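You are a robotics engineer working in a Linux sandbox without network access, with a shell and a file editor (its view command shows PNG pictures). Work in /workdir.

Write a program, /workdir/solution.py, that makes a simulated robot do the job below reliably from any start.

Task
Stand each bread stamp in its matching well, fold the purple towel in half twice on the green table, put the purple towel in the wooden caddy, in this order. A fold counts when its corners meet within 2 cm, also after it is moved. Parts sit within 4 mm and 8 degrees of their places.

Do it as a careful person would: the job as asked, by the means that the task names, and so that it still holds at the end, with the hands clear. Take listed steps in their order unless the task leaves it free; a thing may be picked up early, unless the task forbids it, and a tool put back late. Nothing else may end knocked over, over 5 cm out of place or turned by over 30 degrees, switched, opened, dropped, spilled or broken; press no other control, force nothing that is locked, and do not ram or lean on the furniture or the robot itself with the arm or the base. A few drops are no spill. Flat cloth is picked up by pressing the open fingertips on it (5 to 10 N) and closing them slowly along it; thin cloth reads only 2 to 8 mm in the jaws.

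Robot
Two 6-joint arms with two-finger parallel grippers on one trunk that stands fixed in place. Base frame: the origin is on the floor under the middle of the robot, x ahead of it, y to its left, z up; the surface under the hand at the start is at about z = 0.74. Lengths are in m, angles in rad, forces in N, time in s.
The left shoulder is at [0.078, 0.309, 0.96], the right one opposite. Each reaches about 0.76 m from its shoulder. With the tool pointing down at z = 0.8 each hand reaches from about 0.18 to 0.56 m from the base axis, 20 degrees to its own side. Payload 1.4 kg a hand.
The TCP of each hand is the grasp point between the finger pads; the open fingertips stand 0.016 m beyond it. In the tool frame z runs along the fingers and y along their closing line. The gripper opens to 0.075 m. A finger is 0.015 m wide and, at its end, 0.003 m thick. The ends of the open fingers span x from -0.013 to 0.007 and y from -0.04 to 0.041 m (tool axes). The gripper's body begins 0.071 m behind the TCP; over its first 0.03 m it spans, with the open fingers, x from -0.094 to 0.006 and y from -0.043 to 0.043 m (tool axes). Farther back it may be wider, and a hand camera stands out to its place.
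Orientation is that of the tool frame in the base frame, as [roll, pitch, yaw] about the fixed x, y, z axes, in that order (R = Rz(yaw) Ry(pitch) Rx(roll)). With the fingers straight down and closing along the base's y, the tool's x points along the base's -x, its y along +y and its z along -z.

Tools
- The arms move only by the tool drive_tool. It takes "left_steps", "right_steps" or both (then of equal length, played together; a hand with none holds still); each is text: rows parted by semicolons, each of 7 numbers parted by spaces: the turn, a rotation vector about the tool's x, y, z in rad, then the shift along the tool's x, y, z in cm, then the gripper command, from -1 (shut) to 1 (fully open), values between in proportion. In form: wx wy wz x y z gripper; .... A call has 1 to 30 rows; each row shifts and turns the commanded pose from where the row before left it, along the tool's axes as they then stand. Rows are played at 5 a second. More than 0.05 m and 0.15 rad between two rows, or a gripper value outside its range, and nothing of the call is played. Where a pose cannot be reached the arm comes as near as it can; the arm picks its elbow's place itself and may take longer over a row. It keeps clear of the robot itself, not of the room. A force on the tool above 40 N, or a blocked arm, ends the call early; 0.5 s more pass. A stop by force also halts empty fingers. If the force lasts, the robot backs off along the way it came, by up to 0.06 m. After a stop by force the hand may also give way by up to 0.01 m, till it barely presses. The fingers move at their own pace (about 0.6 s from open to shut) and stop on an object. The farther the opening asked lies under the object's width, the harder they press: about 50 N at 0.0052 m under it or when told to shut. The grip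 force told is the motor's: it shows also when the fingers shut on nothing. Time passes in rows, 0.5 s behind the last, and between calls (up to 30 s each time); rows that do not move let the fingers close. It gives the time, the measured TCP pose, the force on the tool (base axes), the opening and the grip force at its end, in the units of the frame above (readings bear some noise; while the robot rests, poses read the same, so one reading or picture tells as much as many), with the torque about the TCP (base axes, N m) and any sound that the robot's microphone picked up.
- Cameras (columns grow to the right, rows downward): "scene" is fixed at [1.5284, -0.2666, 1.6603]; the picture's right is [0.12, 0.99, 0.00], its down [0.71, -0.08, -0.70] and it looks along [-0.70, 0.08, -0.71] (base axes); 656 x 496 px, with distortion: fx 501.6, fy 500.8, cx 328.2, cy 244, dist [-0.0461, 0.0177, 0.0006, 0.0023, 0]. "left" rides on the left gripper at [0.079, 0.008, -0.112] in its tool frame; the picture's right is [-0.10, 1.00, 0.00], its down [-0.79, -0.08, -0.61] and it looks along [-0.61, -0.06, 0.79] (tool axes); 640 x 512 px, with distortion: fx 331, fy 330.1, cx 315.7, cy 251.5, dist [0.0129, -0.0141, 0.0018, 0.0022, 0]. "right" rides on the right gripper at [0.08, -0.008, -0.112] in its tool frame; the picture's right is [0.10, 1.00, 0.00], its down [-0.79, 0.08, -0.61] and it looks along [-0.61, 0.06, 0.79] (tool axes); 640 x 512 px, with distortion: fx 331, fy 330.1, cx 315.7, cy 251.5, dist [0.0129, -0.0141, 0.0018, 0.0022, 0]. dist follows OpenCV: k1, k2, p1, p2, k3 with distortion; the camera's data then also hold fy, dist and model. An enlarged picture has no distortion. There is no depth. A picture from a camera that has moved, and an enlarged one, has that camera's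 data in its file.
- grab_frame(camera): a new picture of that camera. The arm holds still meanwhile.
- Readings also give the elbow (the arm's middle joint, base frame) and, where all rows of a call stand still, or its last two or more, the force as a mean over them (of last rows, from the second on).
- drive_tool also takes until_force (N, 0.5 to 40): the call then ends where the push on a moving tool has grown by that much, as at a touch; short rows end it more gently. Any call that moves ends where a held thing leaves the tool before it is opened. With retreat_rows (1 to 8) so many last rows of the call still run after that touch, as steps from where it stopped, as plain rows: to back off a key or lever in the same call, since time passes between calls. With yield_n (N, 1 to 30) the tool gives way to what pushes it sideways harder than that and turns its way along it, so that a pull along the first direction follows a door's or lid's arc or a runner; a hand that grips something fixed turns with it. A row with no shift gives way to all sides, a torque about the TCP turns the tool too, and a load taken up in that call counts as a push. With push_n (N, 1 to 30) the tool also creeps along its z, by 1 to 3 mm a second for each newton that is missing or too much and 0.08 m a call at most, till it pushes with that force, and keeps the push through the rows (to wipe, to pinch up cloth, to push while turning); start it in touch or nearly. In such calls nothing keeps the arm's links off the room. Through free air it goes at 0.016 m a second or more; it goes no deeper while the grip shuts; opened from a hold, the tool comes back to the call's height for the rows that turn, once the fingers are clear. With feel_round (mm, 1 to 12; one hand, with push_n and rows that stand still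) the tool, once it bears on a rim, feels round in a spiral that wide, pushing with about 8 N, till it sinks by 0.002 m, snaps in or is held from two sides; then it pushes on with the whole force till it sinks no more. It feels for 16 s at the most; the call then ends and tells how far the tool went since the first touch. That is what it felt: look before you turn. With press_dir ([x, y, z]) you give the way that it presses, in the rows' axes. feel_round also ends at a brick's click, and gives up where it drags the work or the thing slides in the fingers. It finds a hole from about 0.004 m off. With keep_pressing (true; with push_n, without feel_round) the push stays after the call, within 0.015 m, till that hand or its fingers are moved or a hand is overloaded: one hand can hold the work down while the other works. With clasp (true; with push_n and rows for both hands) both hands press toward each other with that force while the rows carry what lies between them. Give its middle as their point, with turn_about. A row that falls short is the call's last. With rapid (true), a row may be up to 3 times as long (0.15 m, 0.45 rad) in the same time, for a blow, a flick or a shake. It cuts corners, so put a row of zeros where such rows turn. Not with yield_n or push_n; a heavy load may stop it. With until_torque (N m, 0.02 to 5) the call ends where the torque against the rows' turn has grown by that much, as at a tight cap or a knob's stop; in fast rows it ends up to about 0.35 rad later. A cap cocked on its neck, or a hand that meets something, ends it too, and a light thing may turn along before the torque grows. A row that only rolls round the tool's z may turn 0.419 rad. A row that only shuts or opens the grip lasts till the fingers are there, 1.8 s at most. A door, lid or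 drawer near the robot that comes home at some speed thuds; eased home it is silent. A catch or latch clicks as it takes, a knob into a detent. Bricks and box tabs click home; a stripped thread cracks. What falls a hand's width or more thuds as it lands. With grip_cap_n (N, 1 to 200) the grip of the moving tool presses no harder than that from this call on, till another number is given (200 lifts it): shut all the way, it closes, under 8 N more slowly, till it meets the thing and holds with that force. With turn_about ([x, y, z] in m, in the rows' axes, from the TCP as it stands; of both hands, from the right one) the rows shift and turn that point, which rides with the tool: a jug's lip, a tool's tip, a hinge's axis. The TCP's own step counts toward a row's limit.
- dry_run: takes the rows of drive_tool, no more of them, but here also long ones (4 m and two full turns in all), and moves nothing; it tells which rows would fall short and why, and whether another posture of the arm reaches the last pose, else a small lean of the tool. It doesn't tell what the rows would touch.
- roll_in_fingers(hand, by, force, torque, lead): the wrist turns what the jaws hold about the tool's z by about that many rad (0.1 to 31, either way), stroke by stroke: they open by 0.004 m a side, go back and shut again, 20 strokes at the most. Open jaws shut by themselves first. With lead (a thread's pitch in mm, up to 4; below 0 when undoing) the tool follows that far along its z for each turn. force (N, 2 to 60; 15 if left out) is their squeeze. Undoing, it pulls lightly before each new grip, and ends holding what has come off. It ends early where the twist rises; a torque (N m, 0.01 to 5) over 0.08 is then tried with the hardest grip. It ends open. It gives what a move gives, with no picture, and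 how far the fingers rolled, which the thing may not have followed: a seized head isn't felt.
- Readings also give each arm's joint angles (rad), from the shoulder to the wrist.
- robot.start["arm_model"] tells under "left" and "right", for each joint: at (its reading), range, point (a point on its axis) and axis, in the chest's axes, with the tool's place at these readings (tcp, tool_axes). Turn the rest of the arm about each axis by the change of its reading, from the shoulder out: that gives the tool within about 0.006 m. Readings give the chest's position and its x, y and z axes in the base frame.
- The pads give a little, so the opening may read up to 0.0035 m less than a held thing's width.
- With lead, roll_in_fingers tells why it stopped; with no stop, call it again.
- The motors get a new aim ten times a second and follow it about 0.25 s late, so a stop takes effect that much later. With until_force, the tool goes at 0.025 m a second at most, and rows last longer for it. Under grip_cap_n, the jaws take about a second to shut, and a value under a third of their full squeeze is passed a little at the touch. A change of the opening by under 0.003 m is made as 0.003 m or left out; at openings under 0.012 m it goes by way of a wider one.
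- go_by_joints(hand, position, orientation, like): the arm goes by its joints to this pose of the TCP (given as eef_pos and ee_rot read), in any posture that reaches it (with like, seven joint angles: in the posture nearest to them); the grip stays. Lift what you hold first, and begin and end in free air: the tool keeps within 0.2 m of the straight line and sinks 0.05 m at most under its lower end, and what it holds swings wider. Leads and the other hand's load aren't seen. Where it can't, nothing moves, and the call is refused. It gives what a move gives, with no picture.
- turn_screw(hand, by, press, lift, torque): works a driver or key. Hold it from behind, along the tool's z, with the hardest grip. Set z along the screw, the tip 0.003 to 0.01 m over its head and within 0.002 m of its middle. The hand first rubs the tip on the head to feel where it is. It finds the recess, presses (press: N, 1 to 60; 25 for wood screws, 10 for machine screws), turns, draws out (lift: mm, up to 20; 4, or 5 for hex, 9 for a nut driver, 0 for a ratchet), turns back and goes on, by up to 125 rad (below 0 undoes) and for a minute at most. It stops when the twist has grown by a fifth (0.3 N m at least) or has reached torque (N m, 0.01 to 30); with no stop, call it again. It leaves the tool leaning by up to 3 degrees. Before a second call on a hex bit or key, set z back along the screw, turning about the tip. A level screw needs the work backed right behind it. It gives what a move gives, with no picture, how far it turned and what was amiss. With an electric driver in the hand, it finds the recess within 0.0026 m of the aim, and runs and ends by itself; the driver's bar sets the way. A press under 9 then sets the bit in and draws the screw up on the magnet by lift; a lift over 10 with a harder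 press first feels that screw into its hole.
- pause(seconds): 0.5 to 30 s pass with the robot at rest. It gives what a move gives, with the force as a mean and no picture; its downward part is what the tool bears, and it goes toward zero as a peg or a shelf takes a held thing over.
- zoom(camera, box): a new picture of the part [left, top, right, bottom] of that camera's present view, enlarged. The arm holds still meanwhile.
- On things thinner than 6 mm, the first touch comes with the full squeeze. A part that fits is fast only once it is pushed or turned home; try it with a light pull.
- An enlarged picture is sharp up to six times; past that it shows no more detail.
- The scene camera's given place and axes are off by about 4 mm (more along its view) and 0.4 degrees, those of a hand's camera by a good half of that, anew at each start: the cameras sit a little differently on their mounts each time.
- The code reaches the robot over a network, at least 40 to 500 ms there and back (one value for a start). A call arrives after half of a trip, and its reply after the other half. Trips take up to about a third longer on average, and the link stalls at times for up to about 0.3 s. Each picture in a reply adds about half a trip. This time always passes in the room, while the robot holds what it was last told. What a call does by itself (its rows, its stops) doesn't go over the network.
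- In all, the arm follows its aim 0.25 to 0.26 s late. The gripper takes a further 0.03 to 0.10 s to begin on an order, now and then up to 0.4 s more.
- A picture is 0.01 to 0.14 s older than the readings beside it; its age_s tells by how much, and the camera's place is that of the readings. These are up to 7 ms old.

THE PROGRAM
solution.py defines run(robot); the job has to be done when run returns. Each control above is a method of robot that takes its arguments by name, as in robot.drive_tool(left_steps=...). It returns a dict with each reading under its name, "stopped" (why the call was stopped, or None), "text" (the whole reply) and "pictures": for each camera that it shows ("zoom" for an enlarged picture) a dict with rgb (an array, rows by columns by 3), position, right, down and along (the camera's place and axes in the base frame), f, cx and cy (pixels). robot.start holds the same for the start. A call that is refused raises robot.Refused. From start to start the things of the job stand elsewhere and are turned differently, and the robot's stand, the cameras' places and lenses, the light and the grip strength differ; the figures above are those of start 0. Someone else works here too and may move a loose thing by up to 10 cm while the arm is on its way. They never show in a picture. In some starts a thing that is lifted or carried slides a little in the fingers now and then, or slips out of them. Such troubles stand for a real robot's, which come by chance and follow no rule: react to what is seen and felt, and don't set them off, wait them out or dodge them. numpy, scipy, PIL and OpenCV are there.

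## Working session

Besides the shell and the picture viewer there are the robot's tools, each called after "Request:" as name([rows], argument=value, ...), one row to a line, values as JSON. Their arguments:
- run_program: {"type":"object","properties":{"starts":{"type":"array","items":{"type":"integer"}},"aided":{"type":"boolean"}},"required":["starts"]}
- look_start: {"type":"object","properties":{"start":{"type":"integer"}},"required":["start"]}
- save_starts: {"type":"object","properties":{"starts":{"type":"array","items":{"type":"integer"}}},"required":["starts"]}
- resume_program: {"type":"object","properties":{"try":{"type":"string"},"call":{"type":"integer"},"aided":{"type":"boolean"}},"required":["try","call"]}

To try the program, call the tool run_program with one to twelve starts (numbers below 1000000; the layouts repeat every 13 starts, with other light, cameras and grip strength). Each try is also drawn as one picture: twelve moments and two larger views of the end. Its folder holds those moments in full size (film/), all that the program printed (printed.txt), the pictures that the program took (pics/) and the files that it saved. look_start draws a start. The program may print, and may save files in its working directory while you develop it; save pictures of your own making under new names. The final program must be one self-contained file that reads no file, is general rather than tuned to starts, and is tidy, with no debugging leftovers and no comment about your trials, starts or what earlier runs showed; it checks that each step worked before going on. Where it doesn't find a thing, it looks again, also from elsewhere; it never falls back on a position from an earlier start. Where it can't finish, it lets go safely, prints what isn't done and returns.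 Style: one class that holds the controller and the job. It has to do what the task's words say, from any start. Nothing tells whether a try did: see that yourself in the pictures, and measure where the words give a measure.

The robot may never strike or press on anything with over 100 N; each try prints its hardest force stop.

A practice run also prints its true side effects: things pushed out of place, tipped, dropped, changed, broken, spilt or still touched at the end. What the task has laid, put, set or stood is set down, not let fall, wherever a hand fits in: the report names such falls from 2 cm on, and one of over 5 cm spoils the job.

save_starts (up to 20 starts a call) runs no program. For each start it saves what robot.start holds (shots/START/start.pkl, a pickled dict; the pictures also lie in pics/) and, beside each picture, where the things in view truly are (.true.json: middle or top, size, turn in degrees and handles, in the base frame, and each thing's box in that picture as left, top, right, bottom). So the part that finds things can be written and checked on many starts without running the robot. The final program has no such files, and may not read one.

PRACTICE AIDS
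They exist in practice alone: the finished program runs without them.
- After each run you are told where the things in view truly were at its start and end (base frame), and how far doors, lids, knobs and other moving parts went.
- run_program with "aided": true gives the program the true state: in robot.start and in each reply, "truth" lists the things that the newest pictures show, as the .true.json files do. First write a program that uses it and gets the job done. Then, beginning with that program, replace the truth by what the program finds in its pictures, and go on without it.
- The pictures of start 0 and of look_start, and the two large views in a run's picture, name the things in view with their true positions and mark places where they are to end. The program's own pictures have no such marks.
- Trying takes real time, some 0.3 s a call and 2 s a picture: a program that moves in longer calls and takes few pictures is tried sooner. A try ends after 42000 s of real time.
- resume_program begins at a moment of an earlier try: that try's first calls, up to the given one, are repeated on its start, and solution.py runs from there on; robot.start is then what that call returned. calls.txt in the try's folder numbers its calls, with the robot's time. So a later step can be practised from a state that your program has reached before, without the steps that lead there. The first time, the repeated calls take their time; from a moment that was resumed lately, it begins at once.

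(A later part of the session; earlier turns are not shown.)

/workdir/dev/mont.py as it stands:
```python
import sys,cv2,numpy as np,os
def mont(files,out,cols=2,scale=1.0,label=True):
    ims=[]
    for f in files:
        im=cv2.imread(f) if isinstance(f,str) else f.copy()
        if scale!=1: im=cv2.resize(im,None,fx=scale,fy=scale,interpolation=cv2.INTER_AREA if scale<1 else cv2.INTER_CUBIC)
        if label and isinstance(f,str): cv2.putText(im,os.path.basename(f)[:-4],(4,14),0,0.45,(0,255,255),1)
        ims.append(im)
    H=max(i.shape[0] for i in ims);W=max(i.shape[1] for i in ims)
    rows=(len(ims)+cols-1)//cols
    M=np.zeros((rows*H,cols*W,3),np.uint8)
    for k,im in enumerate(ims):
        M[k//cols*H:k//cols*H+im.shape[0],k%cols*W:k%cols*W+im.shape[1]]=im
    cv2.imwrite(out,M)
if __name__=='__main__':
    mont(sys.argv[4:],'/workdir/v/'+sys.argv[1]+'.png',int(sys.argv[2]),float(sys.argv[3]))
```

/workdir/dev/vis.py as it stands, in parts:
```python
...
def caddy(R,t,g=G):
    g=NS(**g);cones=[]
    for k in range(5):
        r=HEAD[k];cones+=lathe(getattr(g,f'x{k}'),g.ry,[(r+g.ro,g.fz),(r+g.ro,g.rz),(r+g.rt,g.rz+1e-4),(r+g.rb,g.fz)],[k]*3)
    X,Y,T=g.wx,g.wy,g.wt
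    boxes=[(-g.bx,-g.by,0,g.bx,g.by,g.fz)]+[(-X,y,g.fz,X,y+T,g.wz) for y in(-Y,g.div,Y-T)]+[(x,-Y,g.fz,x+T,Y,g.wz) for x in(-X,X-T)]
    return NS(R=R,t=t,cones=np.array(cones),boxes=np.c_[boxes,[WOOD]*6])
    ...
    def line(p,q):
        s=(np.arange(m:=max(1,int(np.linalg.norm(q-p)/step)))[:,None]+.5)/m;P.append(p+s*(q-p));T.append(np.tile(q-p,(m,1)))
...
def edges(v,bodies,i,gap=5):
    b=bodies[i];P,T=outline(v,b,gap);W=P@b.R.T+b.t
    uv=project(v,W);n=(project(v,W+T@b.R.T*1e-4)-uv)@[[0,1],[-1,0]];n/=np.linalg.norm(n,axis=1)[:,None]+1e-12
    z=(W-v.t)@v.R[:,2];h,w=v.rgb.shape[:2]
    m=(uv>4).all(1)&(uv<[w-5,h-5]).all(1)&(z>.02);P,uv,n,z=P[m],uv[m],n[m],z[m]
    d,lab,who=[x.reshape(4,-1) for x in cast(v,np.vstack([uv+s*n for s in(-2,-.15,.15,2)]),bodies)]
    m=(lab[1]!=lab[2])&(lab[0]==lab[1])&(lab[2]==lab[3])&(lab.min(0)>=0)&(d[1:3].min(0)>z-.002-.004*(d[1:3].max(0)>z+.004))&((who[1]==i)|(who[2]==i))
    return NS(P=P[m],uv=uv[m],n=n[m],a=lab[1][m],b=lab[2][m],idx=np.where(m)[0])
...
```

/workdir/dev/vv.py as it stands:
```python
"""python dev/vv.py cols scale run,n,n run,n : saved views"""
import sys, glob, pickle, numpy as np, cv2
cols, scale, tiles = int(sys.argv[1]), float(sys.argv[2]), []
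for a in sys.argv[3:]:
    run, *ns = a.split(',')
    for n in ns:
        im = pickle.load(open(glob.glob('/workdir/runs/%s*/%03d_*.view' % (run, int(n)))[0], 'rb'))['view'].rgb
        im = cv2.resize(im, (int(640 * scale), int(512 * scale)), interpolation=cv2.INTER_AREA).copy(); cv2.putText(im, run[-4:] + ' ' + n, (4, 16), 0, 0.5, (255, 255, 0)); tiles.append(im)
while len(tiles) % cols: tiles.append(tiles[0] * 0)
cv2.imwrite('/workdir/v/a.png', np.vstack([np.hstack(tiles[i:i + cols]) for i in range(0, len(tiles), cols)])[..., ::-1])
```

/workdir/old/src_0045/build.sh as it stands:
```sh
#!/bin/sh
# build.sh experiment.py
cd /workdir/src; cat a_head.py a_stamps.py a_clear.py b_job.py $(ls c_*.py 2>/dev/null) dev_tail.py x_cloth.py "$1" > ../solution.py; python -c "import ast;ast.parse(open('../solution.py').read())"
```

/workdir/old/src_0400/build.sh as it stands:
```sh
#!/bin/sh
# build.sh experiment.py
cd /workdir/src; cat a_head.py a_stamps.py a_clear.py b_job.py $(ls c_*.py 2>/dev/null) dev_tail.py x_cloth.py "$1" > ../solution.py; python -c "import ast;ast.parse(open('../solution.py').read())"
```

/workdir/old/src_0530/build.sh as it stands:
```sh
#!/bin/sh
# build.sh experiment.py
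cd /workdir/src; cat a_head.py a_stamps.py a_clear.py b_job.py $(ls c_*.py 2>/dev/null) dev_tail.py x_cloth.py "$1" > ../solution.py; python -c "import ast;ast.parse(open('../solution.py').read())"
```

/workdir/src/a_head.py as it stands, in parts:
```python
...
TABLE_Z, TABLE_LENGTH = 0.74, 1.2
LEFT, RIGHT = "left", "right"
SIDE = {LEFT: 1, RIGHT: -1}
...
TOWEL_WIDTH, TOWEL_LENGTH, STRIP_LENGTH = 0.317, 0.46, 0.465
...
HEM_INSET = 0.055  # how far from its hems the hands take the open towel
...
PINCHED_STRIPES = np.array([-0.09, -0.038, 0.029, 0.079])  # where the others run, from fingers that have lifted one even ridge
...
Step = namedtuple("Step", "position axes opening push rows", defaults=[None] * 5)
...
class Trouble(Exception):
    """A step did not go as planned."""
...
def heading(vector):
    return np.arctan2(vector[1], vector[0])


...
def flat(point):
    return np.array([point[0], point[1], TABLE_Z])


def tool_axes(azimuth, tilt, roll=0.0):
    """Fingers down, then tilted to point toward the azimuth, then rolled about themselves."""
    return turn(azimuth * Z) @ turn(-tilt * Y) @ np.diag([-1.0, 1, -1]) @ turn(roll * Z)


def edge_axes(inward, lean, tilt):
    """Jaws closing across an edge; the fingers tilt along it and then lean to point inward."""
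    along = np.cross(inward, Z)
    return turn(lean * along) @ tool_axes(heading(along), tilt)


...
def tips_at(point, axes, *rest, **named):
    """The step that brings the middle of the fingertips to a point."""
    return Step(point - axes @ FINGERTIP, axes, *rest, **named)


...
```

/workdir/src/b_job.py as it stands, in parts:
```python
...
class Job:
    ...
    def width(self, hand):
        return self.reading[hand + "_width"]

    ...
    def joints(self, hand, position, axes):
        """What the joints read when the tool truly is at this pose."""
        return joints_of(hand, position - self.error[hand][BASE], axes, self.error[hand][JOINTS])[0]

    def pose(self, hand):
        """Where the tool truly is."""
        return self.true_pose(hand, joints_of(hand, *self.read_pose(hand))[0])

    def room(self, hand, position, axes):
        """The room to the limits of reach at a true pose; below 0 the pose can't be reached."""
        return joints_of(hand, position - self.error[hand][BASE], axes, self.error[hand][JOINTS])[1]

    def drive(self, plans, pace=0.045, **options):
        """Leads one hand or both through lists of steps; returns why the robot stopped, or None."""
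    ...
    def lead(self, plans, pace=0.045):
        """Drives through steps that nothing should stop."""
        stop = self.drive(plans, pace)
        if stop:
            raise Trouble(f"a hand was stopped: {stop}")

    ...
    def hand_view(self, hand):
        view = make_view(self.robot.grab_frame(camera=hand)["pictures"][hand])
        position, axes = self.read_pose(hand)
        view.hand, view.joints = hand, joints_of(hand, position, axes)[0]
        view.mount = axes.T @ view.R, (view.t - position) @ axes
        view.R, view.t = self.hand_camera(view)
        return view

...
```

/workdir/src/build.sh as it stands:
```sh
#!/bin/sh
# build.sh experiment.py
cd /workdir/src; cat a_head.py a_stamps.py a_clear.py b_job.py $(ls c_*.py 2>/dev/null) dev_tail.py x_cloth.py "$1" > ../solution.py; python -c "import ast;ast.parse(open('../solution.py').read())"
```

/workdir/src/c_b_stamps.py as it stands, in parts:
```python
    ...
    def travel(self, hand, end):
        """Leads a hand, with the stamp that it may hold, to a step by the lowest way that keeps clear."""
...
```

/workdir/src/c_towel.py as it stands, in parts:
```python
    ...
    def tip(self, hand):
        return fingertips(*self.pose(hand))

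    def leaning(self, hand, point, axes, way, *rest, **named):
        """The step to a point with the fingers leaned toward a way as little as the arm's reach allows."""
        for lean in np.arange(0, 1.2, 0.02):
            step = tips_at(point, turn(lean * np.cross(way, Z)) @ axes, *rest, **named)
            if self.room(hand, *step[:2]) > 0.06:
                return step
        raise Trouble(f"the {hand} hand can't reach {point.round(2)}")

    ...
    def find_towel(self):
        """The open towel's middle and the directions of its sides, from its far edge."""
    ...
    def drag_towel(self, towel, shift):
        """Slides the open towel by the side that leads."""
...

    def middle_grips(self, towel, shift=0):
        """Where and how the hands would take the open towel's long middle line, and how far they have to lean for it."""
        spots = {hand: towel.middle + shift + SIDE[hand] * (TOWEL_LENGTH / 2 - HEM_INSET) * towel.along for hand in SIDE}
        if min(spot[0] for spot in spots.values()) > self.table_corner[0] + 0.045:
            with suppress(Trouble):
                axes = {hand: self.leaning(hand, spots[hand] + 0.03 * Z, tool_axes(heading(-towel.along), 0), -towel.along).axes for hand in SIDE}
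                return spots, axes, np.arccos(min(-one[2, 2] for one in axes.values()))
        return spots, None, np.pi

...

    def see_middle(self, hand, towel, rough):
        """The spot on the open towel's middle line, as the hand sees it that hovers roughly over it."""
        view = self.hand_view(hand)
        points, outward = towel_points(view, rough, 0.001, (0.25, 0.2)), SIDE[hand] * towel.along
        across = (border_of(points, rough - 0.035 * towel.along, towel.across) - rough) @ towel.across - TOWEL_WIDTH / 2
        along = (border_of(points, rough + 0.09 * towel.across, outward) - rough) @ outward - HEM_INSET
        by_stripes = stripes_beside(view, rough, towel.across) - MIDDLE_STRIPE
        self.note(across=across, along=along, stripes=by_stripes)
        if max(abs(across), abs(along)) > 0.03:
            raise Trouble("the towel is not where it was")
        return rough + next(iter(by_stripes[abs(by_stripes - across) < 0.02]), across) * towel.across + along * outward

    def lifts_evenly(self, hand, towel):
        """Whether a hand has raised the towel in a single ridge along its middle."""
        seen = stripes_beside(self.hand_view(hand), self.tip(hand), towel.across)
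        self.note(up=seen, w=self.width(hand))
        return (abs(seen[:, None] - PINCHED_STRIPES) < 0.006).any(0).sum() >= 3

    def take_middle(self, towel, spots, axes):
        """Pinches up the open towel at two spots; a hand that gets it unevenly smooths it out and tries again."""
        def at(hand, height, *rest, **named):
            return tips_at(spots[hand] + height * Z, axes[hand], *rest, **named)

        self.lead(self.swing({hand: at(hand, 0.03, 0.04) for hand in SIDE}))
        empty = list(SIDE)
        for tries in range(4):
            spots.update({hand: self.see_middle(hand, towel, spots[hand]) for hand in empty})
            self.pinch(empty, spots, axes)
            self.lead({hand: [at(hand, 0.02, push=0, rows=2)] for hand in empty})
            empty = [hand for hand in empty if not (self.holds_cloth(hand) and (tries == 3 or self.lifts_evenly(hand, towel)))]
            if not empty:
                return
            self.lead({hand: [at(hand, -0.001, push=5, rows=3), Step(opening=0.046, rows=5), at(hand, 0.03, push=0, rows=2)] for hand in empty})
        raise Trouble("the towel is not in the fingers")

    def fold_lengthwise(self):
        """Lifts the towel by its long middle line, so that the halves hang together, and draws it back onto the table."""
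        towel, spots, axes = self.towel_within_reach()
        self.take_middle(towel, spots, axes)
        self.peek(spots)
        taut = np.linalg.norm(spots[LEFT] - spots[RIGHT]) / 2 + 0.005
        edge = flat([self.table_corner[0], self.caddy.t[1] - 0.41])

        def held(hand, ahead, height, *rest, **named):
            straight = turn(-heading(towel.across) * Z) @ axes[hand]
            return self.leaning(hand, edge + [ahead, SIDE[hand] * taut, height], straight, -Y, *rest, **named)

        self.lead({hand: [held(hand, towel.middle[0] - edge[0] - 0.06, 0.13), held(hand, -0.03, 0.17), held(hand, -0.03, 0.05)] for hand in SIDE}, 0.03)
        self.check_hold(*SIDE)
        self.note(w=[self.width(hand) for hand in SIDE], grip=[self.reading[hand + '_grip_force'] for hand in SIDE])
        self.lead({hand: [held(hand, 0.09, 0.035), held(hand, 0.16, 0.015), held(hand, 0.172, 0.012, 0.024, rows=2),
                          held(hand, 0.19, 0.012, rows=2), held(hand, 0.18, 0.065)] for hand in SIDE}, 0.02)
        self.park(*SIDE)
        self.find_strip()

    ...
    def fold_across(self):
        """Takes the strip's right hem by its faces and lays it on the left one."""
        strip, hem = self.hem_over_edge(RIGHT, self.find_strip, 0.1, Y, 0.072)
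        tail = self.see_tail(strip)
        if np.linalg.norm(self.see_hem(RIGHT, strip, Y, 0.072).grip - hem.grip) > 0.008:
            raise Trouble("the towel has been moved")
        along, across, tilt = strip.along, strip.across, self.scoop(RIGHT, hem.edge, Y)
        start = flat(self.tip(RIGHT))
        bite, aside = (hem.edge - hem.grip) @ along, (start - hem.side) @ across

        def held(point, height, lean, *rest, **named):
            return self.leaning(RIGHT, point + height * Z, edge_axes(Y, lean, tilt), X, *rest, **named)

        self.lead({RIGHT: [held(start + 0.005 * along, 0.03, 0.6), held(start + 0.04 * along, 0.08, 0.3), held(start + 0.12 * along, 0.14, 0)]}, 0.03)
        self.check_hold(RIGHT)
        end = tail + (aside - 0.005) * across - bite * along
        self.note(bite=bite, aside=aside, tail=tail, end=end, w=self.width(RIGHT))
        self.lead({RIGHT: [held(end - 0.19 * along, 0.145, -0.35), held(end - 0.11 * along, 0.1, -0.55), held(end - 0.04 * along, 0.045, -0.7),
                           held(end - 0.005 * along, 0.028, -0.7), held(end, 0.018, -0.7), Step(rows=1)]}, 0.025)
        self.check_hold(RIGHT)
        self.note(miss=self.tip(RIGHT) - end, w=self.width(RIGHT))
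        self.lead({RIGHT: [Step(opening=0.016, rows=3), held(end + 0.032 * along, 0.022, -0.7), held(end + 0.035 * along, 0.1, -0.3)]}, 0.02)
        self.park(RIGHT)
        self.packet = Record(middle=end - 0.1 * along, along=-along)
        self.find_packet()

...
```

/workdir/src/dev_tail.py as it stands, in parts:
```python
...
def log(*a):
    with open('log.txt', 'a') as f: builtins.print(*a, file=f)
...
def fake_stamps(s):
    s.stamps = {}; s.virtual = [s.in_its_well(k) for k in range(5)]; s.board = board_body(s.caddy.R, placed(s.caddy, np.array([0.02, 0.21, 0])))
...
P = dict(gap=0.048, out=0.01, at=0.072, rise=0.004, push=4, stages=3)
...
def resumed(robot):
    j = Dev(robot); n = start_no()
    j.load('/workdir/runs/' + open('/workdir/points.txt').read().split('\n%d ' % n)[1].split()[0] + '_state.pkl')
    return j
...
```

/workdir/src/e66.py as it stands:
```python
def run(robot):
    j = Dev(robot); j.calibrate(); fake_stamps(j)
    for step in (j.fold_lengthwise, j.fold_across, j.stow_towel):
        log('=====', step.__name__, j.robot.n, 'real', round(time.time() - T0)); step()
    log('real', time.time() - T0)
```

```bash
cd /workdir; python - <<'E'
def sub(f, a, b, n=1):
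    s = open('src/' + f).read(); assert s.count(a) == n, (f, a, s.count(a)); open('src/' + f, 'w').write(s.replace(a, b))
s = open('src/c_towel.py').read()
a, b = s.index('    def middle_grips'), s.index('    def see_middle')
s = s[:a] + '''    def middle_spots(self, towel, shift=0):
        return {hand: towel.middle + shift + SIDE[hand] * (TOWEL_LENGTH / 2 - HEM_INSET) * towel.along for hand in SIDE}

    def middle_axes(self, hand, towel, spot):
        """How a hand takes the open towel at a spot; the left one has to lean for it."""
        return self.leaning(hand, spot + 0.03 * Z - 0.004 * towel.along, tool_axes(heading(-towel.along), 0), -towel.along).axes

    def middle_lean(self, towel, shift=0):
        """How far the hands would lean to take the open towel, if that can be done well within the table's edges."""
        spots = self.middle_spots(towel, shift)
        if all(((spot - self.table_corner)[:2] > [0.045, HEM_INSET + 0.025]).all() for spot in spots.values()):
            with suppress(Trouble):
                return max(np.arccos(-self.middle_axes(hand, towel, spot)[2, 2]) for hand, spot in spots.items())
        return np.pi

    def towel_within_reach(self):
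        """Slides the towel till both hands reach its long middle line."""
        for _ in range(4):
            towel = self.find_towel()
            self.note(lean=self.middle_lean(towel))
            if towel.whole and self.middle_lean(towel) < 0.53:
                return towel
            aside = self.caddy.t[1] - 0.165 - TOWEL_LENGTH / 2 * towel.along[1] - TOWEL_WIDTH / 2 * abs(towel.across[1]) - towel.middle[1]
            shifts = [aside * Y + ahead * X for ahead in np.arange(-0.07, 0.071, 0.01)]
            self.drag_towel(towel, min(shifts, key=lambda shift: max(0.4, self.middle_lean(towel, shift)) + 2 * abs(shift[0])))
        raise Trouble("the towel does not come within reach")

''' + s[b:]
open('src/c_towel.py', 'w').write(s)
sub('c_towel.py', "        return (abs(seen[:, None] - PINCHED_STRIPES) < 0.006).any(0).sum() >= 3", "        return any((abs(seen[:, None] - nearness * PINCHED_STRIPES) < 0.006).any(0).sum() >= 3 for nearness in (1, 1.06, 1.12))")
sub('c_towel.py', '''    def take_middle(self, towel, spots, axes):
        """Pinches up the open towel at two spots; a hand that gets it unevenly smooths it out and tries again."""
''', '''    def take_middle(self, towel):
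        """Pinches up the open towel at two spots; a hand that gets it unevenly smooths it out and tries again."""
        spots, empty = self.middle_spots(towel), list(SIDE)
        axes = {hand: self.middle_axes(hand, towel, spots[hand]) for hand in SIDE}

''')
sub('c_towel.py', '''        empty = list(SIDE)
        for tries in range(4):
            spots.update({hand: self.see_middle(hand, towel, spots[hand]) for hand in empty})
''', '''        for tries in range(4):
            for hand in empty:
                spots[hand] = self.see_middle(hand, towel, spots[hand])
                axes[hand] = self.middle_axes(hand, towel, spots[hand])
''')
sub('c_towel.py', '''            if not empty:
                return
''', '''            if not empty:
                return spots, axes
''')
sub('c_towel.py', '''        towel, spots, axes = self.towel_within_reach()
        self.take_middle(towel, spots, axes)
''', '''        towel = self.towel_within_reach()
        spots, axes = self.take_middle(towel)
''')
sub('c_towel.py', 'end = tail + (aside - 0.005) * across - bite * along', 'end = tail + aside * across - (bite - 0.002) * along')
sub('c_towel.py', "self.note(up=seen, w=self.width(hand))", "self.note(up=seen, w=self.width(hand), lean=np.arccos(-self.pose(hand)[1][2, 2]), room=self.room(hand, *self.pose(hand)))")
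E
sh src/build.sh e66.py; sed -i "s/\\\\|bite/\\\\|bite\\\\|jut\\\\|note.* lean/" src/g.sh; cat src/g.sh
```

```text
cd /workdir; date; for d in $(ls -dtr runs/* | tail -${1:-1}); do echo == $d; grep 'RES\|TOWEL seen\|PRINT\|TEXT\|note.* across\|up \[\|bite\|jut\|note.* lean\|^real' $d/log.txt | sed 's/  */ /g; s/\[\[0.*\]\] 1-0/1-0/; s/stripes.*//; s/ note //;s/TOWEL seen//' | awk '{k=$0; sub(/^ *#[0-9]+/,"",k); if (k!=p) print; p=k}' | cut -c1-170; grep -A30 Traceback $d/printed.txt | grep -v '\^\|~~' | cut -c1-160 | tail -5; done
```

Request:
run_program(starts=[1001,1008,1010,1011], aided=true)

```text
start 1001: the program crashed; ended at 174 s after 87 calls; force stops 0; side effects: none; picture: runs/142_start1001/film.png
truly, at the start (base frame, m): wooden caddy middle [0.476, 0.097, 0.755], turned 89.0 degrees; smallest bread stamp middle [0.487, 0.3, 0.796], turned 90.0 degrees; small bread stamp middle [0.647, 0.314, 0.796], turned 8.0 degrees; medium bread stamp middle [0.314, 0.441, 0.757], turned -160.0 degrees; large bread stamp middle [0.426, 0.3, 0.796], turned 90.0 degrees; largest bread stamp middle [0.559, 0.333, 0.796], turned -11.0 degrees; purple towel middle [0.459, -0.414, 0.74], its own corners [[0.664, -0.215, 0.741], [0.353, -0.155, 0.742], [0.262, -0.606, 0.741], [0.573, -0.655, 0.715]], 100% lying open; green table top [0.67, -0.03, 0.74], turned 90.0 degrees; wooden caddy top [0.476, 0.061, 0.748], turned 89.0 degrees; stamp board middle [0.49, 0.3, 0.745], turned 90.0 degrees
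truly, at the end (base frame, m): wooden caddy middle [0.476, 0.097, 0.755], turned 89.0 degrees; smallest bread stamp middle [0.487, 0.3, 0.796], turned 90.0 degrees; small bread stamp middle [0.647, 0.314, 0.796], turned 8.0 degrees; medium bread stamp middle [0.314, 0.441, 0.757], turned -160.0 degrees; large bread stamp middle [0.426, 0.3, 0.796], turned 90.0 degrees; largest bread stamp middle [0.559, 0.333, 0.796], turned -11.0 degrees; purple towel middle [0.376, -0.152, 0.745], its own corners [[0.278, -0.235, 0.741], [0.286, -0.244, 0.743], [0.261, -0.228, 0.737], [0.266, -0.23, 0.745]], 27% lying open; green table top [0.67, -0.03, 0.74], turned 90.0 degrees; wooden caddy top [0.476, 0.061, 0.748], turned 89.0 degrees
truly, parts that move: noodle machine crank turns from 0 (shut) to 360 (open) degrees: -0 at the start, -0 to -0 on the way, -0 at the end
Traceback (most recent call last):
  File "solution.py", line 1814, in run
    log('=====', step.__name__, j.robot.n, 'real', round(time.time() - T0)); step()
                                                                             ~~~~^^
  File "solution.py", line 1630, in stow_towel
    self.carry_in()
    ~~~~~~~~~~~~~^^
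  File "solution.py", line 1603, in carry_in
    tilt = self.scoop(LEFT, hem.edge, X)
  File "solution.py", line 1536, in scoop
    self.lead({hand: around[1:]}, 0.02)
    ~~~~~~~~~^^^^^^^^^^^^^^^^^^^^^^^^^^
  File "solution.py", line 753, in lead
    raise Trouble(f"a hand was stopped: {stop}")
<run_path>.Trouble: a hand was stopped: out of reach

start 1008: the program ran to its end; ended at 220 s after 105 calls; force stops 0; side effects: none; picture: runs/142_start1008/film.png
truly, at the start (base frame, m): wooden caddy middle [0.471, 0.2, 0.755], turned 89.0 degrees; smallest bread stamp middle [0.487, 0.4, 0.796], turned 90.0 degrees; small bread stamp middle [0.663, 0.519, 0.755], turned -4.0 degrees; medium bread stamp middle [0.356, 0.4, 0.796], turned 90.0 degrees; large bread stamp middle [0.426, 0.4, 0.796], turned 90.0 degrees; largest bread stamp middle [0.554, 0.4, 0.796], turned 90.0 degrees; purple towel middle [0.444, -0.341, 0.739], its own corners [[0.546, -0.075, 0.741], [0.242, -0.15, 0.726], [0.344, -0.547, 0.679], [0.652, -0.525, 0.741]], 98% lying open; green table top [0.67, 0.07, 0.74], turned 90.0 degrees; wooden caddy top [0.47, 0.164, 0.748], turned 89.0 degrees; stamp board middle [0.49, 0.4, 0.745], turned 90.0 degrees
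truly, at the end (base frame, m): wooden caddy middle [0.471, 0.2, 0.755], turned 89.0 degrees; smallest bread stamp middle [0.487, 0.4, 0.796], turned 90.0 degrees; small bread stamp middle [0.663, 0.519, 0.755], turned -4.0 degrees; medium bread stamp middle [0.356, 0.4, 0.796], turned 90.0 degrees; large bread stamp middle [0.426, 0.4, 0.796], turned 90.0 degrees; largest bread stamp middle [0.554, 0.4, 0.796], turned 90.0 degrees; purple towel middle [0.477, 0.154, 0.756], its own corners [[0.359, 0.095, 0.749], [0.368, 0.081, 0.751], [0.362, 0.092, 0.752], [0.368, 0.083, 0.753]], 24% lying open; green table top [0.67, 0.07, 0.74], turned 90.0 degrees; wooden caddy top [0.47, 0.164, 0.748], turned 89.0 degrees; stamp board middle [0.49, 0.4, 0.745], turned 90.0 degrees
truly, parts that move: noodle machine crank turns from 0 (shut) to 360 (open) degrees: -0 at the start, -0 to -0 on the way, -0 at the end

start 1010: the program ran to its end; ended at 216 s after 98 calls; force stops 0; side effects: none; picture: runs/142_start1010/film.png
truly, at the start (base frame, m): wooden caddy middle [0.52, 0.19, 0.755], turned 90.0 degrees; smallest bread stamp middle [0.471, 0.505, 0.754], turned -179.0 degrees; small bread stamp middle [0.665, 0.386, 0.796], turned -93.0 degrees; medium bread stamp middle [0.406, 0.4, 0.796], turned 90.0 degrees; large bread stamp middle [0.482, 0.37, 0.796], turned 176.0 degrees; largest bread stamp middle [0.574, 0.397, 0.796], turned -87.0 degrees; purple towel middle [0.511, -0.349, 0.738], its own corners [[0.709, -0.145, 0.741], [0.397, -0.094, 0.742], [0.321, -0.546, 0.73], [0.633, -0.539, 0.675]], 96% lying open; green table top [0.72, 0.07, 0.74], turned 90.0 degrees; wooden caddy top [0.52, 0.154, 0.748], turned 90.0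 degrees; stamp board middle [0.54, 0.4, 0.745], turned 90.0 degrees
truly, at the end (base frame, m): wooden caddy middle [0.52, 0.19, 0.755], turned 90.0 degrees; smallest bread stamp middle [0.471, 0.505, 0.754], turned -179.0 degrees; small bread stamp middle [0.665, 0.386, 0.796], turned -93.0 degrees; medium bread stamp middle [0.406, 0.4, 0.796], turned 90.0 degrees; large bread stamp middle [0.482, 0.37, 0.796], turned 176.0 degrees; largest bread stamp middle [0.574, 0.397, 0.796], turned -87.0 degrees; purple towel middle [0.513, 0.153, 0.752], its own corners [[0.399, 0.084, 0.749], [0.404, 0.074, 0.75], [0.4, 0.078, 0.751], [0.413, 0.073, 0.753]], 26% lying open; green table top [0.72, 0.07, 0.74], turned 90.0 degrees; wooden caddy top [0.52, 0.154, 0.748], turned 90.0 degrees; stamp board middle [0.54, 0.4, 0.745], turned 90.0 degrees
truly, parts that move: noodle machine crank turns from 0 (shut) to 360 (open) degrees: -0 at the start, -0 to -0 on the way, -0 at the end

start 1011: the program ran to its end; ended at 183 s after 96 calls; force stops 0; side effects: none; picture: runs/142_start1011/film.png
truly, at the start (base frame, m): wooden caddy middle [0.52, 0.19, 0.755], turned 90.0 degrees; smallest bread stamp middle [0.746, 0.449, 0.754], turned -86.0 degrees; small bread stamp middle [0.683, 0.369, 0.796], turned -169.0 degrees; medium bread stamp middle [0.367, 0.536, 0.757], turned -117.0 degrees; large bread stamp middle [0.476, 0.4, 0.796], turned 90.0 degrees; largest bread stamp middle [0.589, 0.459, 0.792], turned 58.0 degrees; purple towel middle [0.505, -0.321, 0.74], its own corners [[0.63, -0.064, 0.741], [0.316, -0.112, 0.742], [0.384, -0.554, 0.713], [0.697, -0.521, 0.741]], 100% lying open; green table top [0.72, 0.07, 0.74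], turned 90.0 degrees; wooden caddy top [0.52, 0.154, 0.748], turned 90.0 degrees; stamp board middle [0.54, 0.4, 0.745], turned 90.0 degrees
truly, at the end (base frame, m): wooden caddy middle [0.52, 0.19, 0.755], turned 90.0 degrees; smallest bread stamp middle [0.746, 0.449, 0.754], turned -86.0 degrees; small bread stamp middle [0.683, 0.369, 0.796], turned -169.0 degrees; medium bread stamp middle [0.367, 0.536, 0.757], turned -117.0 degrees; large bread stamp middle [0.476, 0.4, 0.796], turned 90.0 degrees; largest bread stamp middle [0.589, 0.459, 0.792], turned 58.0 degrees; purple towel middle [0.525, 0.143, 0.752], its own corners [[0.411, 0.073, 0.749], [0.414, 0.065, 0.751], [0.412, 0.072, 0.752], [0.419, 0.068, 0.754]], 26% lying open; green table top [0.72, 0.07, 0.74], turned 90.0 degrees; wooden caddy top [0.52, 0.154, 0.748], turned 90.0 degrees; stamp board middle [0.54, 0.4, 0.745], turned 90.0 degrees
truly, parts that move: noodle machine crank turns from 0 (shut) to 360 (open) degrees: -0 at the start, -0 to -0 on the way, -0 at the end
```

```bash
sh /workdir/src/g.sh 4
```

```text
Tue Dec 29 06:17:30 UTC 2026
== runs/142_start1001
#21 lean 3.1416
#27 lean 0.42
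#29 across 0.0073 along -0.0094 
#30 across -0.0071 along 0.0052 
#35 up [-0.0892 -0.0385 0.0265 0.0775 0.1265] w 0.0019 lean 0.4581 room 0.0942
#36 up [-0.1282 -0.1117 -0.0887 -0.04 0.0265 0.0758 0.1253] w 0.0019 lean 0.0108 room 0.9364
 #40 1-0, 2-3 [-10 -8 2] [ 1 -6 2] top 0.756 open 0.53
 #50 1-0, 2-3 [-10 -8 2] [ 1 -6 1] top 0.756 open 0.52
#61 bite 0.0176 aside 0.0747 tail [ 0.2964 -0.1883 0.74 ] end [ 0.3711 -0.2038 0.74 ] w 0.0026
 #65 at [ 0.3 -0.19 0.741] loop,closed,up [-11 6 4] [-18 8 0] [ 8 -10 2] max 31 top 0.775 open 0.27
 #72 at [ 0.308 -0.231 0.741] loop,closed,up [-11 7 5] [-17 9 0] [ 7 -8 2] max 29 top 0.773 open 0.27
 #82 at [ 0.278 -0.235 0.741] loop,closed,up [-12 6 4] [-17 8 -4] [ 8 -9 2] max 30 top 0.773 open 0.27
 TEXT 87 left hand out of reach, approached as far as the arm can: row 2 (row 2: the arm would meet the robot's body; short by 0.017 m and 0.035 rad)
  File "solution.py", line 1536, in scoop
    self.lead({hand: around[1:]}, 0.02)
  File "solution.py", line 753, in lead
    raise Trouble(f"a hand was stopped: {stop}")
<run_path>.Trouble: a hand was stopped: out of reach
== runs/142_start1011
#21 lean 3.1416
#27 lean 0.32
#29 across 0.0034 along -0.0047 
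#30 across -0.0034 along -0.0046 
#36 up [-0.0897 -0.038 0.03 0.0813] w 0.0018 lean 0.3358 room 0.1347
#37 up [-0.0877 -0.038 0.0275 0.0758 0.125 ] w 0.0021 lean 0.0141 room 0.3703
 #41 1-0, 2-3 [-8 -6 3] [ 2 -6 2] top 0.756 open 0.52
 #50 1-0, 2-3 [-8 -7 3] [ 2 -6 2] top 0.756 open 0.52
#61 bite 0.0159 aside 0.073 tail [ 0.3456 -0.0832 0.74 ] end [ 0.4186 -0.097 0.74 ] w 0.0024
 #65 at [ 0.352 -0.078 0.741] loop,closed,up [ 8 -3 6] [0 1 3] [ 6 -8 2] max 11 top 0.773 open 0.27
 #72 at [ 0.365 -0.165 0.741] loop,closed,up [ 9 -3 5] [0 0 3] [ 7 -8 2] max 10 top 0.772 open 0.27
 #82 at [ 0.306 -0.135 0.74 ] loop,closed,up [ 9 -3 6] [1 1 4] [ 7 -8 3] max 11 top 0.772 open 0.26
 #96 at [0.411 0.073 0.749] loop,closed,up [ 8 -5 5] [ 1 -1 3] [ 3 -8 2] max 11 top 0.773 open 0.26
#96 length 0.2233 breadth 0.1568 miss [ 0.0035 -0.0081 0. ] angle -0.0045 jut [-0.0225 -0.009 ]
real 840.8490886688232
== runs/142_start1010
#21 lean 3.1416
#27 lean 0.32
#29 across 0.0083 along -0.013 
#30 across -0.0196 along -0.0012 
#36 up [-0.0915 -0.0392 0.0283 0.0803] w 0.0019 lean 0.3742 room 0.1023
#37 up [-0.0897 -0.0405 0.0275 0.0743 0.1228] w 0.0019 lean 0.0071 room 0.6472
 #41 1-0, 2-3 [-9 -6 2] [ 2 -6 2] top 0.756 open 0.52
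 #51 1-0, 2-3 [-10 -6 2] [ 2 -6 1] top 0.756 open 0.52
#62 bite 0.0182 aside 0.0712 tail [ 0.3424 -0.0868 0.74 ] end [ 0.4137 -0.103 0.74 ] w 0.0026
 #66 at [ 0.354 -0.08 0.741] loop,closed,up [11 -8 5] [-1 -4 2] [ 7 -10 1] max 15 top 0.766 open 0.27
 #73 at [ 0.361 -0.159 0.741] loop,closed,up [13 -8 5] [ 0 -4 2] [ 7 -9 1] max 16 top 0.766 open 0.27
 #84 at [ 0.308 -0.136 0.741] loop,closed,up [12 -8 5] [ 0 -4 2] [ 6 -9 1] max 15 top 0.766 open 0.27
 #98 at [0.399 0.084 0.749] loop,closed,up [ 14 -11 4] [ 1 -6 2] [ 5 -10 1] max 18 top 0.774 open 0.26
#98 length 0.2293 breadth 0.1619 miss [-0.0069 -0.001 0. ] angle 0.0197 jut [-0.0149 -0.0119]
real 1004.7051570415497
== runs/142_start1008
#21 lean 3.1416
#27 lean 0.04
#29 across 0.0004 along -0.0054 
#30 across -0.0024 along -0.0014 
#37 up [-0.09 -0.0382 0.029 0.08 0.128 ] w 0.0019 lean 0.0653 room 0.1419
#38 up [-0.114 -0.0637 -0.0232 0.0018 0.0435 0.0905] w 0.0018 lean 0.0133 room 0.6962
#40 across -0.0121 along -0.0084 
#45 up [-0.1225 -0.073 -0.0322 0.0295 0.073 0.121 ] w 0.0021 lean 0.0106 room 0.7249
 #49 1-0, 2-3 [-10 -10 3] [ 4 -6 2] top 0.765 open 0.52
 #59 1-0, 2-3 [ -9 -11 3] [ 4 -7 1] top 0.765 open 0.51
#70 bite 0.018 aside 0.0724 tail [ 0.2937 -0.084 0.74 ] end [ 0.3663 -0.0992 0.74 ] w 0.0026
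 #74 at [ 0.296 -0.079 0.741] loop,closed,up [ 9 -1 6] [-2 7 1] [10 -9 3] max 20 top 0.778 open 0.26
 #81 at [ 0.296 -0.135 0.741] loop,closed,up [10 0 5] [-1 7 1] [12 -8 3] max 20 top 0.778 open 0.27
 #91 at [ 0.261 -0.131 0.741] loop,closed,up [10 -1 5] [-1 7 1] [12 -8 3] max 20 top 0.777 open 0.26
 #105 at [0.359 0.095 0.749] loop,closed,up [ 10 -11 4] [ 3 -3 3] [ 10 -13 2] max 17 top 0.78 open 0.24
#105 length 0.2416 breadth 0.1609 miss [-0.0044 -0.0046 0. ] angle 0.0415 jut [-0.0097 -0.006 ]
real 1142.0581469535828
```

```bash
cd /workdir; sed -n '/CAL/p; /===== fold_across/,$p' runs/142_start1001/log.txt | grep -v 'routes\|lack\|^right_\|^chest' | cut -c1-250 | head -50; ls runs/142_start1001/*.view | tail -12 | xargs -n1 basename | tr '\n' ' '; python dev/vv.py 4 0.55 142_start1001,50,52,54,56,65,72,82,84
```

```text
CAL off [ 0.0022 -0.0015  0.    ] yaw -0.015431259394888217 corner [ 0.2682 -0.6345  0.74  ] chi 0.49 83 [  0  -2   0  88 -19 -19  22   4  -6  -2  -1   1   1  -1  -3] [ 0  1  2 31 12 30  7 -2 -2 -3 -1 -2  1 -1  5]
===== fold_across 40 real 337
TOWEL seen #41 [[0.295, -0.078, 0.741], [0.285, -0.086, 0.743], [0.293, -0.544, 0.743], [0.292, -0.538, 0.741]] 1-0, 2-3 [-10  -8   2] [ 1 -6  2] top 0.756 open 0.53
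  note #43 rough [ 0.3643 -0.5517  0.74  ] side [ 0.2833 -0.5129  0.74  ] hem [ 0.3558 -0.5477  0.74  ] edge [ 0.3558 -0.6344  0.74  ]
  note #43 length 0.465 breadth 0.1531 angle -0.0144 short 0.1042 aside -0.0039
  note #43 slide [ 0.  0. -1.] jaws [1. 0. 0.] shift [ 0.0056 -0.1043  0.    ] angle -0.0144
TOWEL seen #50 [[0.302, -0.182, 0.741], [0.292, -0.19, 0.743], [0.297, -0.647, 0.741], [0.296, -0.641, 0.74]] 1-0, 2-3 [-10  -8   2] [ 1 -6  1] top 0.756 open 0.52
  note #52 rough [ 0.3664 -0.656   0.74  ] side [ 0.2884 -0.6161  0.74  ] hem [ 0.3605 -0.652   0.74  ] edge [ 0.3605 -0.6344  0.74  ]
  note #52 length 0.465 breadth 0.1531 angle -0.0012 short -0.0001 aside -0.0018
  note #56 rough [ 0.3664 -0.656   0.74  ] side [ 0.2884 -0.6161  0.74  ] hem [ 0.3605 -0.651   0.74  ] edge [ 0.3605 -0.6331  0.74  ]
0.5500000000000003 #58 r t 110.4 [ 0.3497 -0.6158  0.7459] err [ 0.1 -0.1  1.5] [-0.5  0.4 -0.3] dq [  2. -17.  23. -20.   7.  14.] F [-2.9, 5.5, 1.5] w 0.0746 0.1
  note #61 bite 0.0176 aside 0.0747 tail [ 0.2964 -0.1883  0.74  ] end [ 0.3711 -0.2038  0.74  ] w 0.0026
  note #62 miss [0.0017 0.0009 0.0166] w 0.0026
TOWEL seen #65 at [ 0.3   -0.19   0.741] loop,closed,up [-11   6   4] [-18   8   0] [  8 -10   2] max 31 top 0.775 open 0.27
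===== stow_towel 65 real 553
TOWEL seen #66 at [ 0.3   -0.19   0.741] loop,closed,up [-11   6   4] [-18   8   0] [  8 -10   2] max 31 top 0.775 open 0.27
  note #66 length 0.2327 breadth 0.1632 miss [-0.0442 -0.1428  0.    ] angle 1.571
  note #66 slide [ 0.  0. -1.] jaws [0.6313 0.7756 0.    ] shift [0.0442 0.1428 0.    ] angle 1.631
TOWEL seen #72 at [ 0.308 -0.231  0.741] loop,closed,up [-11   7   5] [-17   9   0] [ 7 -8  2] max 29 top 0.773 open 0.27
  note #72 length 0.2351 breadth 0.1705 miss [-0.0015 -0.0025  0.    ] angle 0.0431
TOWEL seen #73 at [ 0.308 -0.231  0.741] loop,closed,up [-11   7   5] [-17   9   0] [ 7 -8  2] max 29 top 0.773 open 0.27
  note #75 rough [ 0.294  -0.1517  0.74  ] side [ 0.3295 -0.2457  0.74  ] hem [ 0.2895 -0.1887  0.74  ] edge [ 0.2702 -0.1887  0.74  ]
  note #75 length 0.2354 breadth 0.1709 angle 0.0479 short 0.0369 aside -0.0028
  note #75 slide [ 0.5646  0.     -0.8253] jaws [0. 1. 0.] shift [-0.0385  0.0034  0.    ] angle 0.0479
TOWEL seen #82 at [ 0.278 -0.235  0.741] loop,closed,up [-12   6   4] [-17   8  -4] [ 8 -9  2] max 30 top 0.773 open 0.27
  note #84 rough [ 0.2571 -0.1574  0.74  ] side [ 0.2997 -0.249   0.74  ] hem [ 0.2569 -0.1952  0.74  ] edge [ 0.2714 -0.1952  0.74  ]
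  note #84 length 0.2353 breadth 0.1717 angle -0.0286 short 0.003 aside 0.0029
  note #85 caddy_share 0.9216 moved [-0.     -0.0001  0.    ] shift [0 0] score 0.8436999917030334
  TEXT 87 left hand out of reach, approached as far as the arm can: row 2 (row 2: the arm would meet the robot's body; short by 0.017 m and 0.035 rad)
  ROWS {'left_steps': '-0.04224 -0.00123 0.01121 0.62116 -0.88249 1.52339 0.92000;-0.04225 -0.00119 0.01121 0.61703 -0.95371 1.48489 0.92000;-0.06260 -0.00100 0.01692 0.23663 0.74559 0.62241 0.92000;-0.06263 -0.00094 0.01691 0.25655 0.70056 0.66428 0
left_eef_pos: [0.2595, -0.2105, 0.7823]
left_ee_rot: [2.637, 0.334, 1.47]
left_force: [-0.5, -1.1, 0.9]
left_ft_torque: [0.05, 0.0, -0.01]
left_width: 0.072
left_grip_force: 0.0
left_joint angles: [1.333, 1.018, 0.0, 1.197, 0.447, 1.939, -0.344]
left_elbow: [0.1182, 0.0619, 1.099]
left hand out of reach, approached as far as the arm can: row 2 (row 2: the arm would meet the robot's body; short by 0.017 m and 0.035 rad)
left joints allow a turn about the tool's z of: [0.0, -0.524]
050_scene.view 052_right.view 054_right.view 056_right.view 065_scene.view 066_scene.view 072_scene.view 073_scene.view 075_left.view 082_scene.view 084_left.view 085_scene.view 
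```

View /workdir/v/a.png

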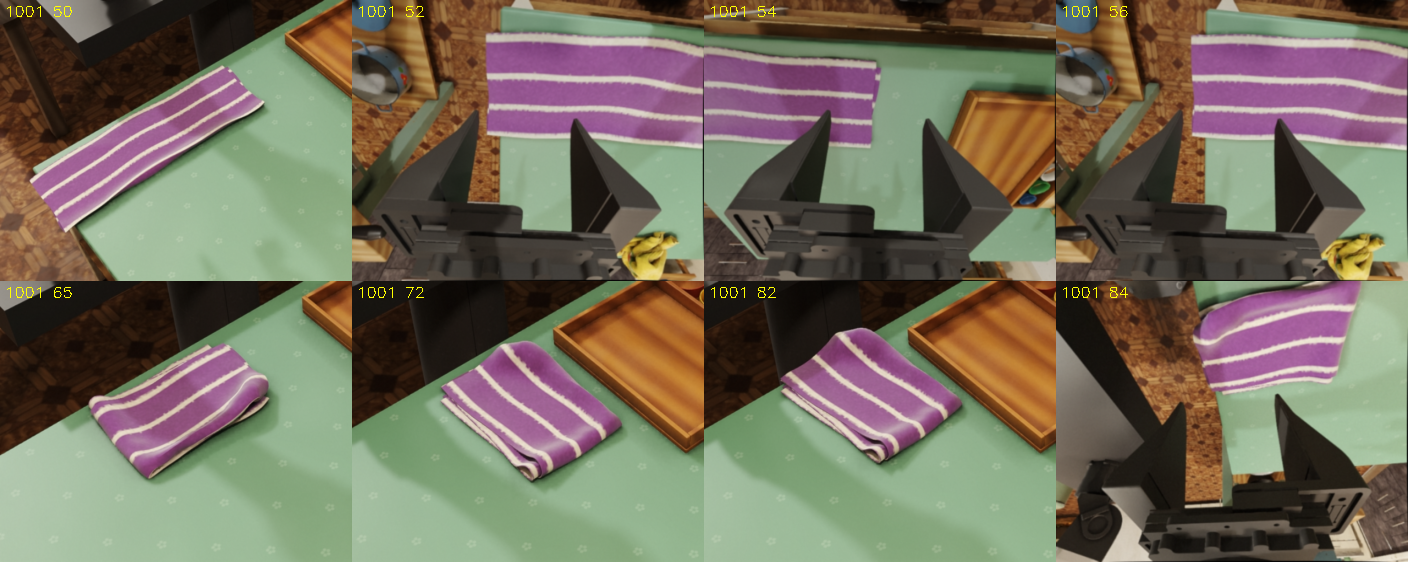

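```bash
cd /workdir; sed -i '/^1001 /d' points.txt; echo "1001 142_start1001/055" >> points.txt; cat > src/e87.py <<'E'
def run(robot):
    j = resumed(robot); P.update(); fake_stamps(j); self = j; hand = RIGHT
    edge, grip, side, tail = flat([0.3605, -0.6344]), flat([0.3605, -0.652]), flat([0.2884, -0.6161]), flat([0.2964, -0.1883])
    along, across, inward = Y, X, Y
    def rel(p): return (1000 * np.array([(p - tail) @ -along, (p - tail) @ across, p[2] - TABLE_Z])).round().astype(int)
    def truth(tag):
        self.hand_view(RIGHT); C = np.array(self.robot.truth['purple towel']['own_corners']) + self.off; log('RES', tag, *[rel(c) for c in C], 'tip', rel(self.tip(RIGHT)), self.width(RIGHT))
    def lower_tip(out, up, most, opening, **named):
        axes = edge_axes(inward, most, tilt)
        return tips_at(edge - out * inward + up * Z + opening / 2 * axes[:, 1], axes, opening, **named)
    tilt = 0.55
    around = [lower_tip(0.026, 0.02, 0.4, 0.072), lower_tip(0.025, -0.02, 0.5, 0.072), lower_tip(0.001, -0.028, 0.7, 0.072)]
    up = [lower_tip(0.001, -0.006, 0.7, 0.045), lower_tip(-0.001, 0.004, 0.7, 0.02), Step(rows=1)]
    shut = lower_tip(-0.001, 0.004, 0.7, 0.0, rows=3)
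    log('RES rooms', [round(float(j.room(hand, *s[:2])), 2) for s in around + up[:2] + [shut]], [j.joints(hand, *s[:2]).round(2) for s in (around[0], shut)])
    truth('look'); self.travel(hand, around[0]); truth('over')
    self.lead({hand: around[1:2]}, 0.02); truth('down'); self.lead({hand: around[2:]}, 0.02); truth('under')
    self.lead({hand: up}, 0.01); truth('up')
    self.drive({hand: [shut, Step(rows=3)]}, grip_cap_n=40); truth('shut')
    start = flat(self.tip(RIGHT)); bite, aside = (edge - grip) @ along, (start - side) @ across
    def held(point, height, lean, *rest, **named):
        return self.leaning(RIGHT, point + height * Z, edge_axes(Y, lean, tilt), X, *rest, **named)
    self.lead({RIGHT: [held(start + 0.005 * along, 0.03, 0.6)]}, 0.03); truth('lift')
    self.lead({RIGHT: [held(start + 0.04 * along, 0.08, 0.3), held(start + 0.12 * along, 0.14, 0)]}, 0.03); truth('high')
    end = tail + aside * across - (bite - 0.002) * along
    self.lead({RIGHT: [held(end - 0.19 * along, 0.145, -0.35), held(end - 0.11 * along, 0.1, -0.55), held(end - 0.04 * along, 0.045, -0.7)]}, 0.025); truth('B')
    self.lead({RIGHT: [held(end - 0.005 * along, 0.028, -0.7), held(end, 0.018, -0.7), Step(rows=1)]}, 0.025); truth('end')
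    self.lead({RIGHT: [Step(opening=0.016, rows=3)]}); truth('open')
    self.lead({RIGHT: [held(end + 0.032 * along, 0.022, -0.7), held(end + 0.035 * along, 0.1, -0.3)]}, 0.02); truth('free')
E
sh src/build.sh e87.py
```

```text
(no output)
```

Request:
resume_program(try="142_start1001", call=55, aided=true)

```text
start 1001: the program ran to its end; ended at 130 s after 23 calls; force stops 0; side effects: none; picture: runs/143_start1001/film.png
truly, at the start (base frame, m): wooden caddy middle [0.476, 0.097, 0.755], turned 89.0 degrees; smallest bread stamp middle [0.487, 0.3, 0.796], turned 90.0 degrees; small bread stamp middle [0.647, 0.314, 0.796], turned 8.0 degrees; medium bread stamp middle [0.314, 0.441, 0.757], turned -160.0 degrees; large bread stamp middle [0.426, 0.3, 0.796], turned 90.0 degrees; largest bread stamp middle [0.559, 0.333, 0.796], turned -11.0 degrees; purple towel middle [0.459, -0.414, 0.74], its own corners [[0.664, -0.215, 0.741], [0.353, -0.155, 0.742], [0.262, -0.606, 0.741], [0.573, -0.655, 0.715]], 100% lying open; green table top [0.67, -0.03, 0.74], turned 90.0 degrees; wooden caddy top [0.476, 0.061, 0.748], turned 89.0 degrees; stamp board middle [0.49, 0.3, 0.745], turned 90.0 degrees
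truly, at the end (base frame, m): wooden caddy middle [0.476, 0.097, 0.755], turned 89.0 degrees; smallest bread stamp middle [0.487, 0.3, 0.796], turned 90.0 degrees; small bread stamp middle [0.647, 0.314, 0.796], turned 8.0 degrees; medium bread stamp middle [0.314, 0.441, 0.757], turned -160.0 degrees; large bread stamp middle [0.426, 0.3, 0.796], turned 90.0 degrees; largest bread stamp middle [0.559, 0.333, 0.796], turned -11.0 degrees; purple towel middle [0.37, -0.299, 0.746], its own corners [[0.3, -0.192, 0.741], [0.291, -0.199, 0.743], [0.307, -0.173, 0.741], [0.304, -0.181, 0.745]], 27% lying open; green table top [0.67, -0.03, 0.74], turned 90.0 degrees; wooden caddy top [0.476, 0.061, 0.748], turned 89.0 degrees; stamp board middle [0.49, 0.3, 0.745], turned 90.0 degrees
truly, parts that move: noodle machine crank turns from 0 (shut) to 360 (open) degrees: -0 at the start, -0 to -0 on the way, -0 at the end
```

```bash
cd /workdir; d=$(ls -dtr runs/* | tail -1); cat $d/log.txt | sed 's/  */ /g' | cut -c1-260; python dev/mont.py a 4 0.5 $(ls $d/pics/*.png | tail -12)
```

```text
RES rooms [0.64, 0.54, 0.29, 0.19, 0.13, 0.06] [array([-1.04, 0.93, 1.32, 0.89, 0.89, -0.96]), array([-1.09, 1.43, 0.57, 1.47, 0.76, -1.07])]
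RES look [-5 8 1] [ 3 -2 3] [460 3 1] [454 2 0] tip [410 34 137] 0.0746
 note #1 routes 1 lack -0.006
RES over [-5 8 1] [ 3 -2 3] [460 3 1] [454 2 0] tip [436 63 38] 0.0746
RES down [-5 8 1] [ 3 -2 3] [460 3 1] [454 2 0] tip [438 64 1] 0.0746
RES under [-5 8 1] [ 3 -2 3] [460 3 1] [454 2 0] tip [420 64 -1] 0.0746
RES up [-5 8 1] [ 3 -2 3] [459 4 5] [454 3 1] tip [438 66 11] 0.0227
RES shut [5 7 1] [11 -2 4] [466 9 23] [465 8 10] tip [446 67 15] 0.0026
RES lift [6 6 1] [13 -3 4] [461 8 41] [461 7 28] tip [442 69 32] 0.0026
RES high [6 7 1] [13 -3 4] [335 6 159] [356 13 148] tip [323 66 137] 0.0026
RES B [6 6 1] [13 -3 4] [34 16 59] [45 13 59] tip [55 78 47] 0.0026
RES end [5 6 1] [12 -3 4] [-6 13 28] [ 7 11 34] tip [16 75 19] 0.0026
RES open [5 6 1] [12 -3 3] [-12 12 13] [-5 10 11] tip [15 74 18] 0.0155
RES free [5 6 1] [12 -3 3] [-14 13 1] [-6 10 5] tip [-21 78 100] 0.0155
```

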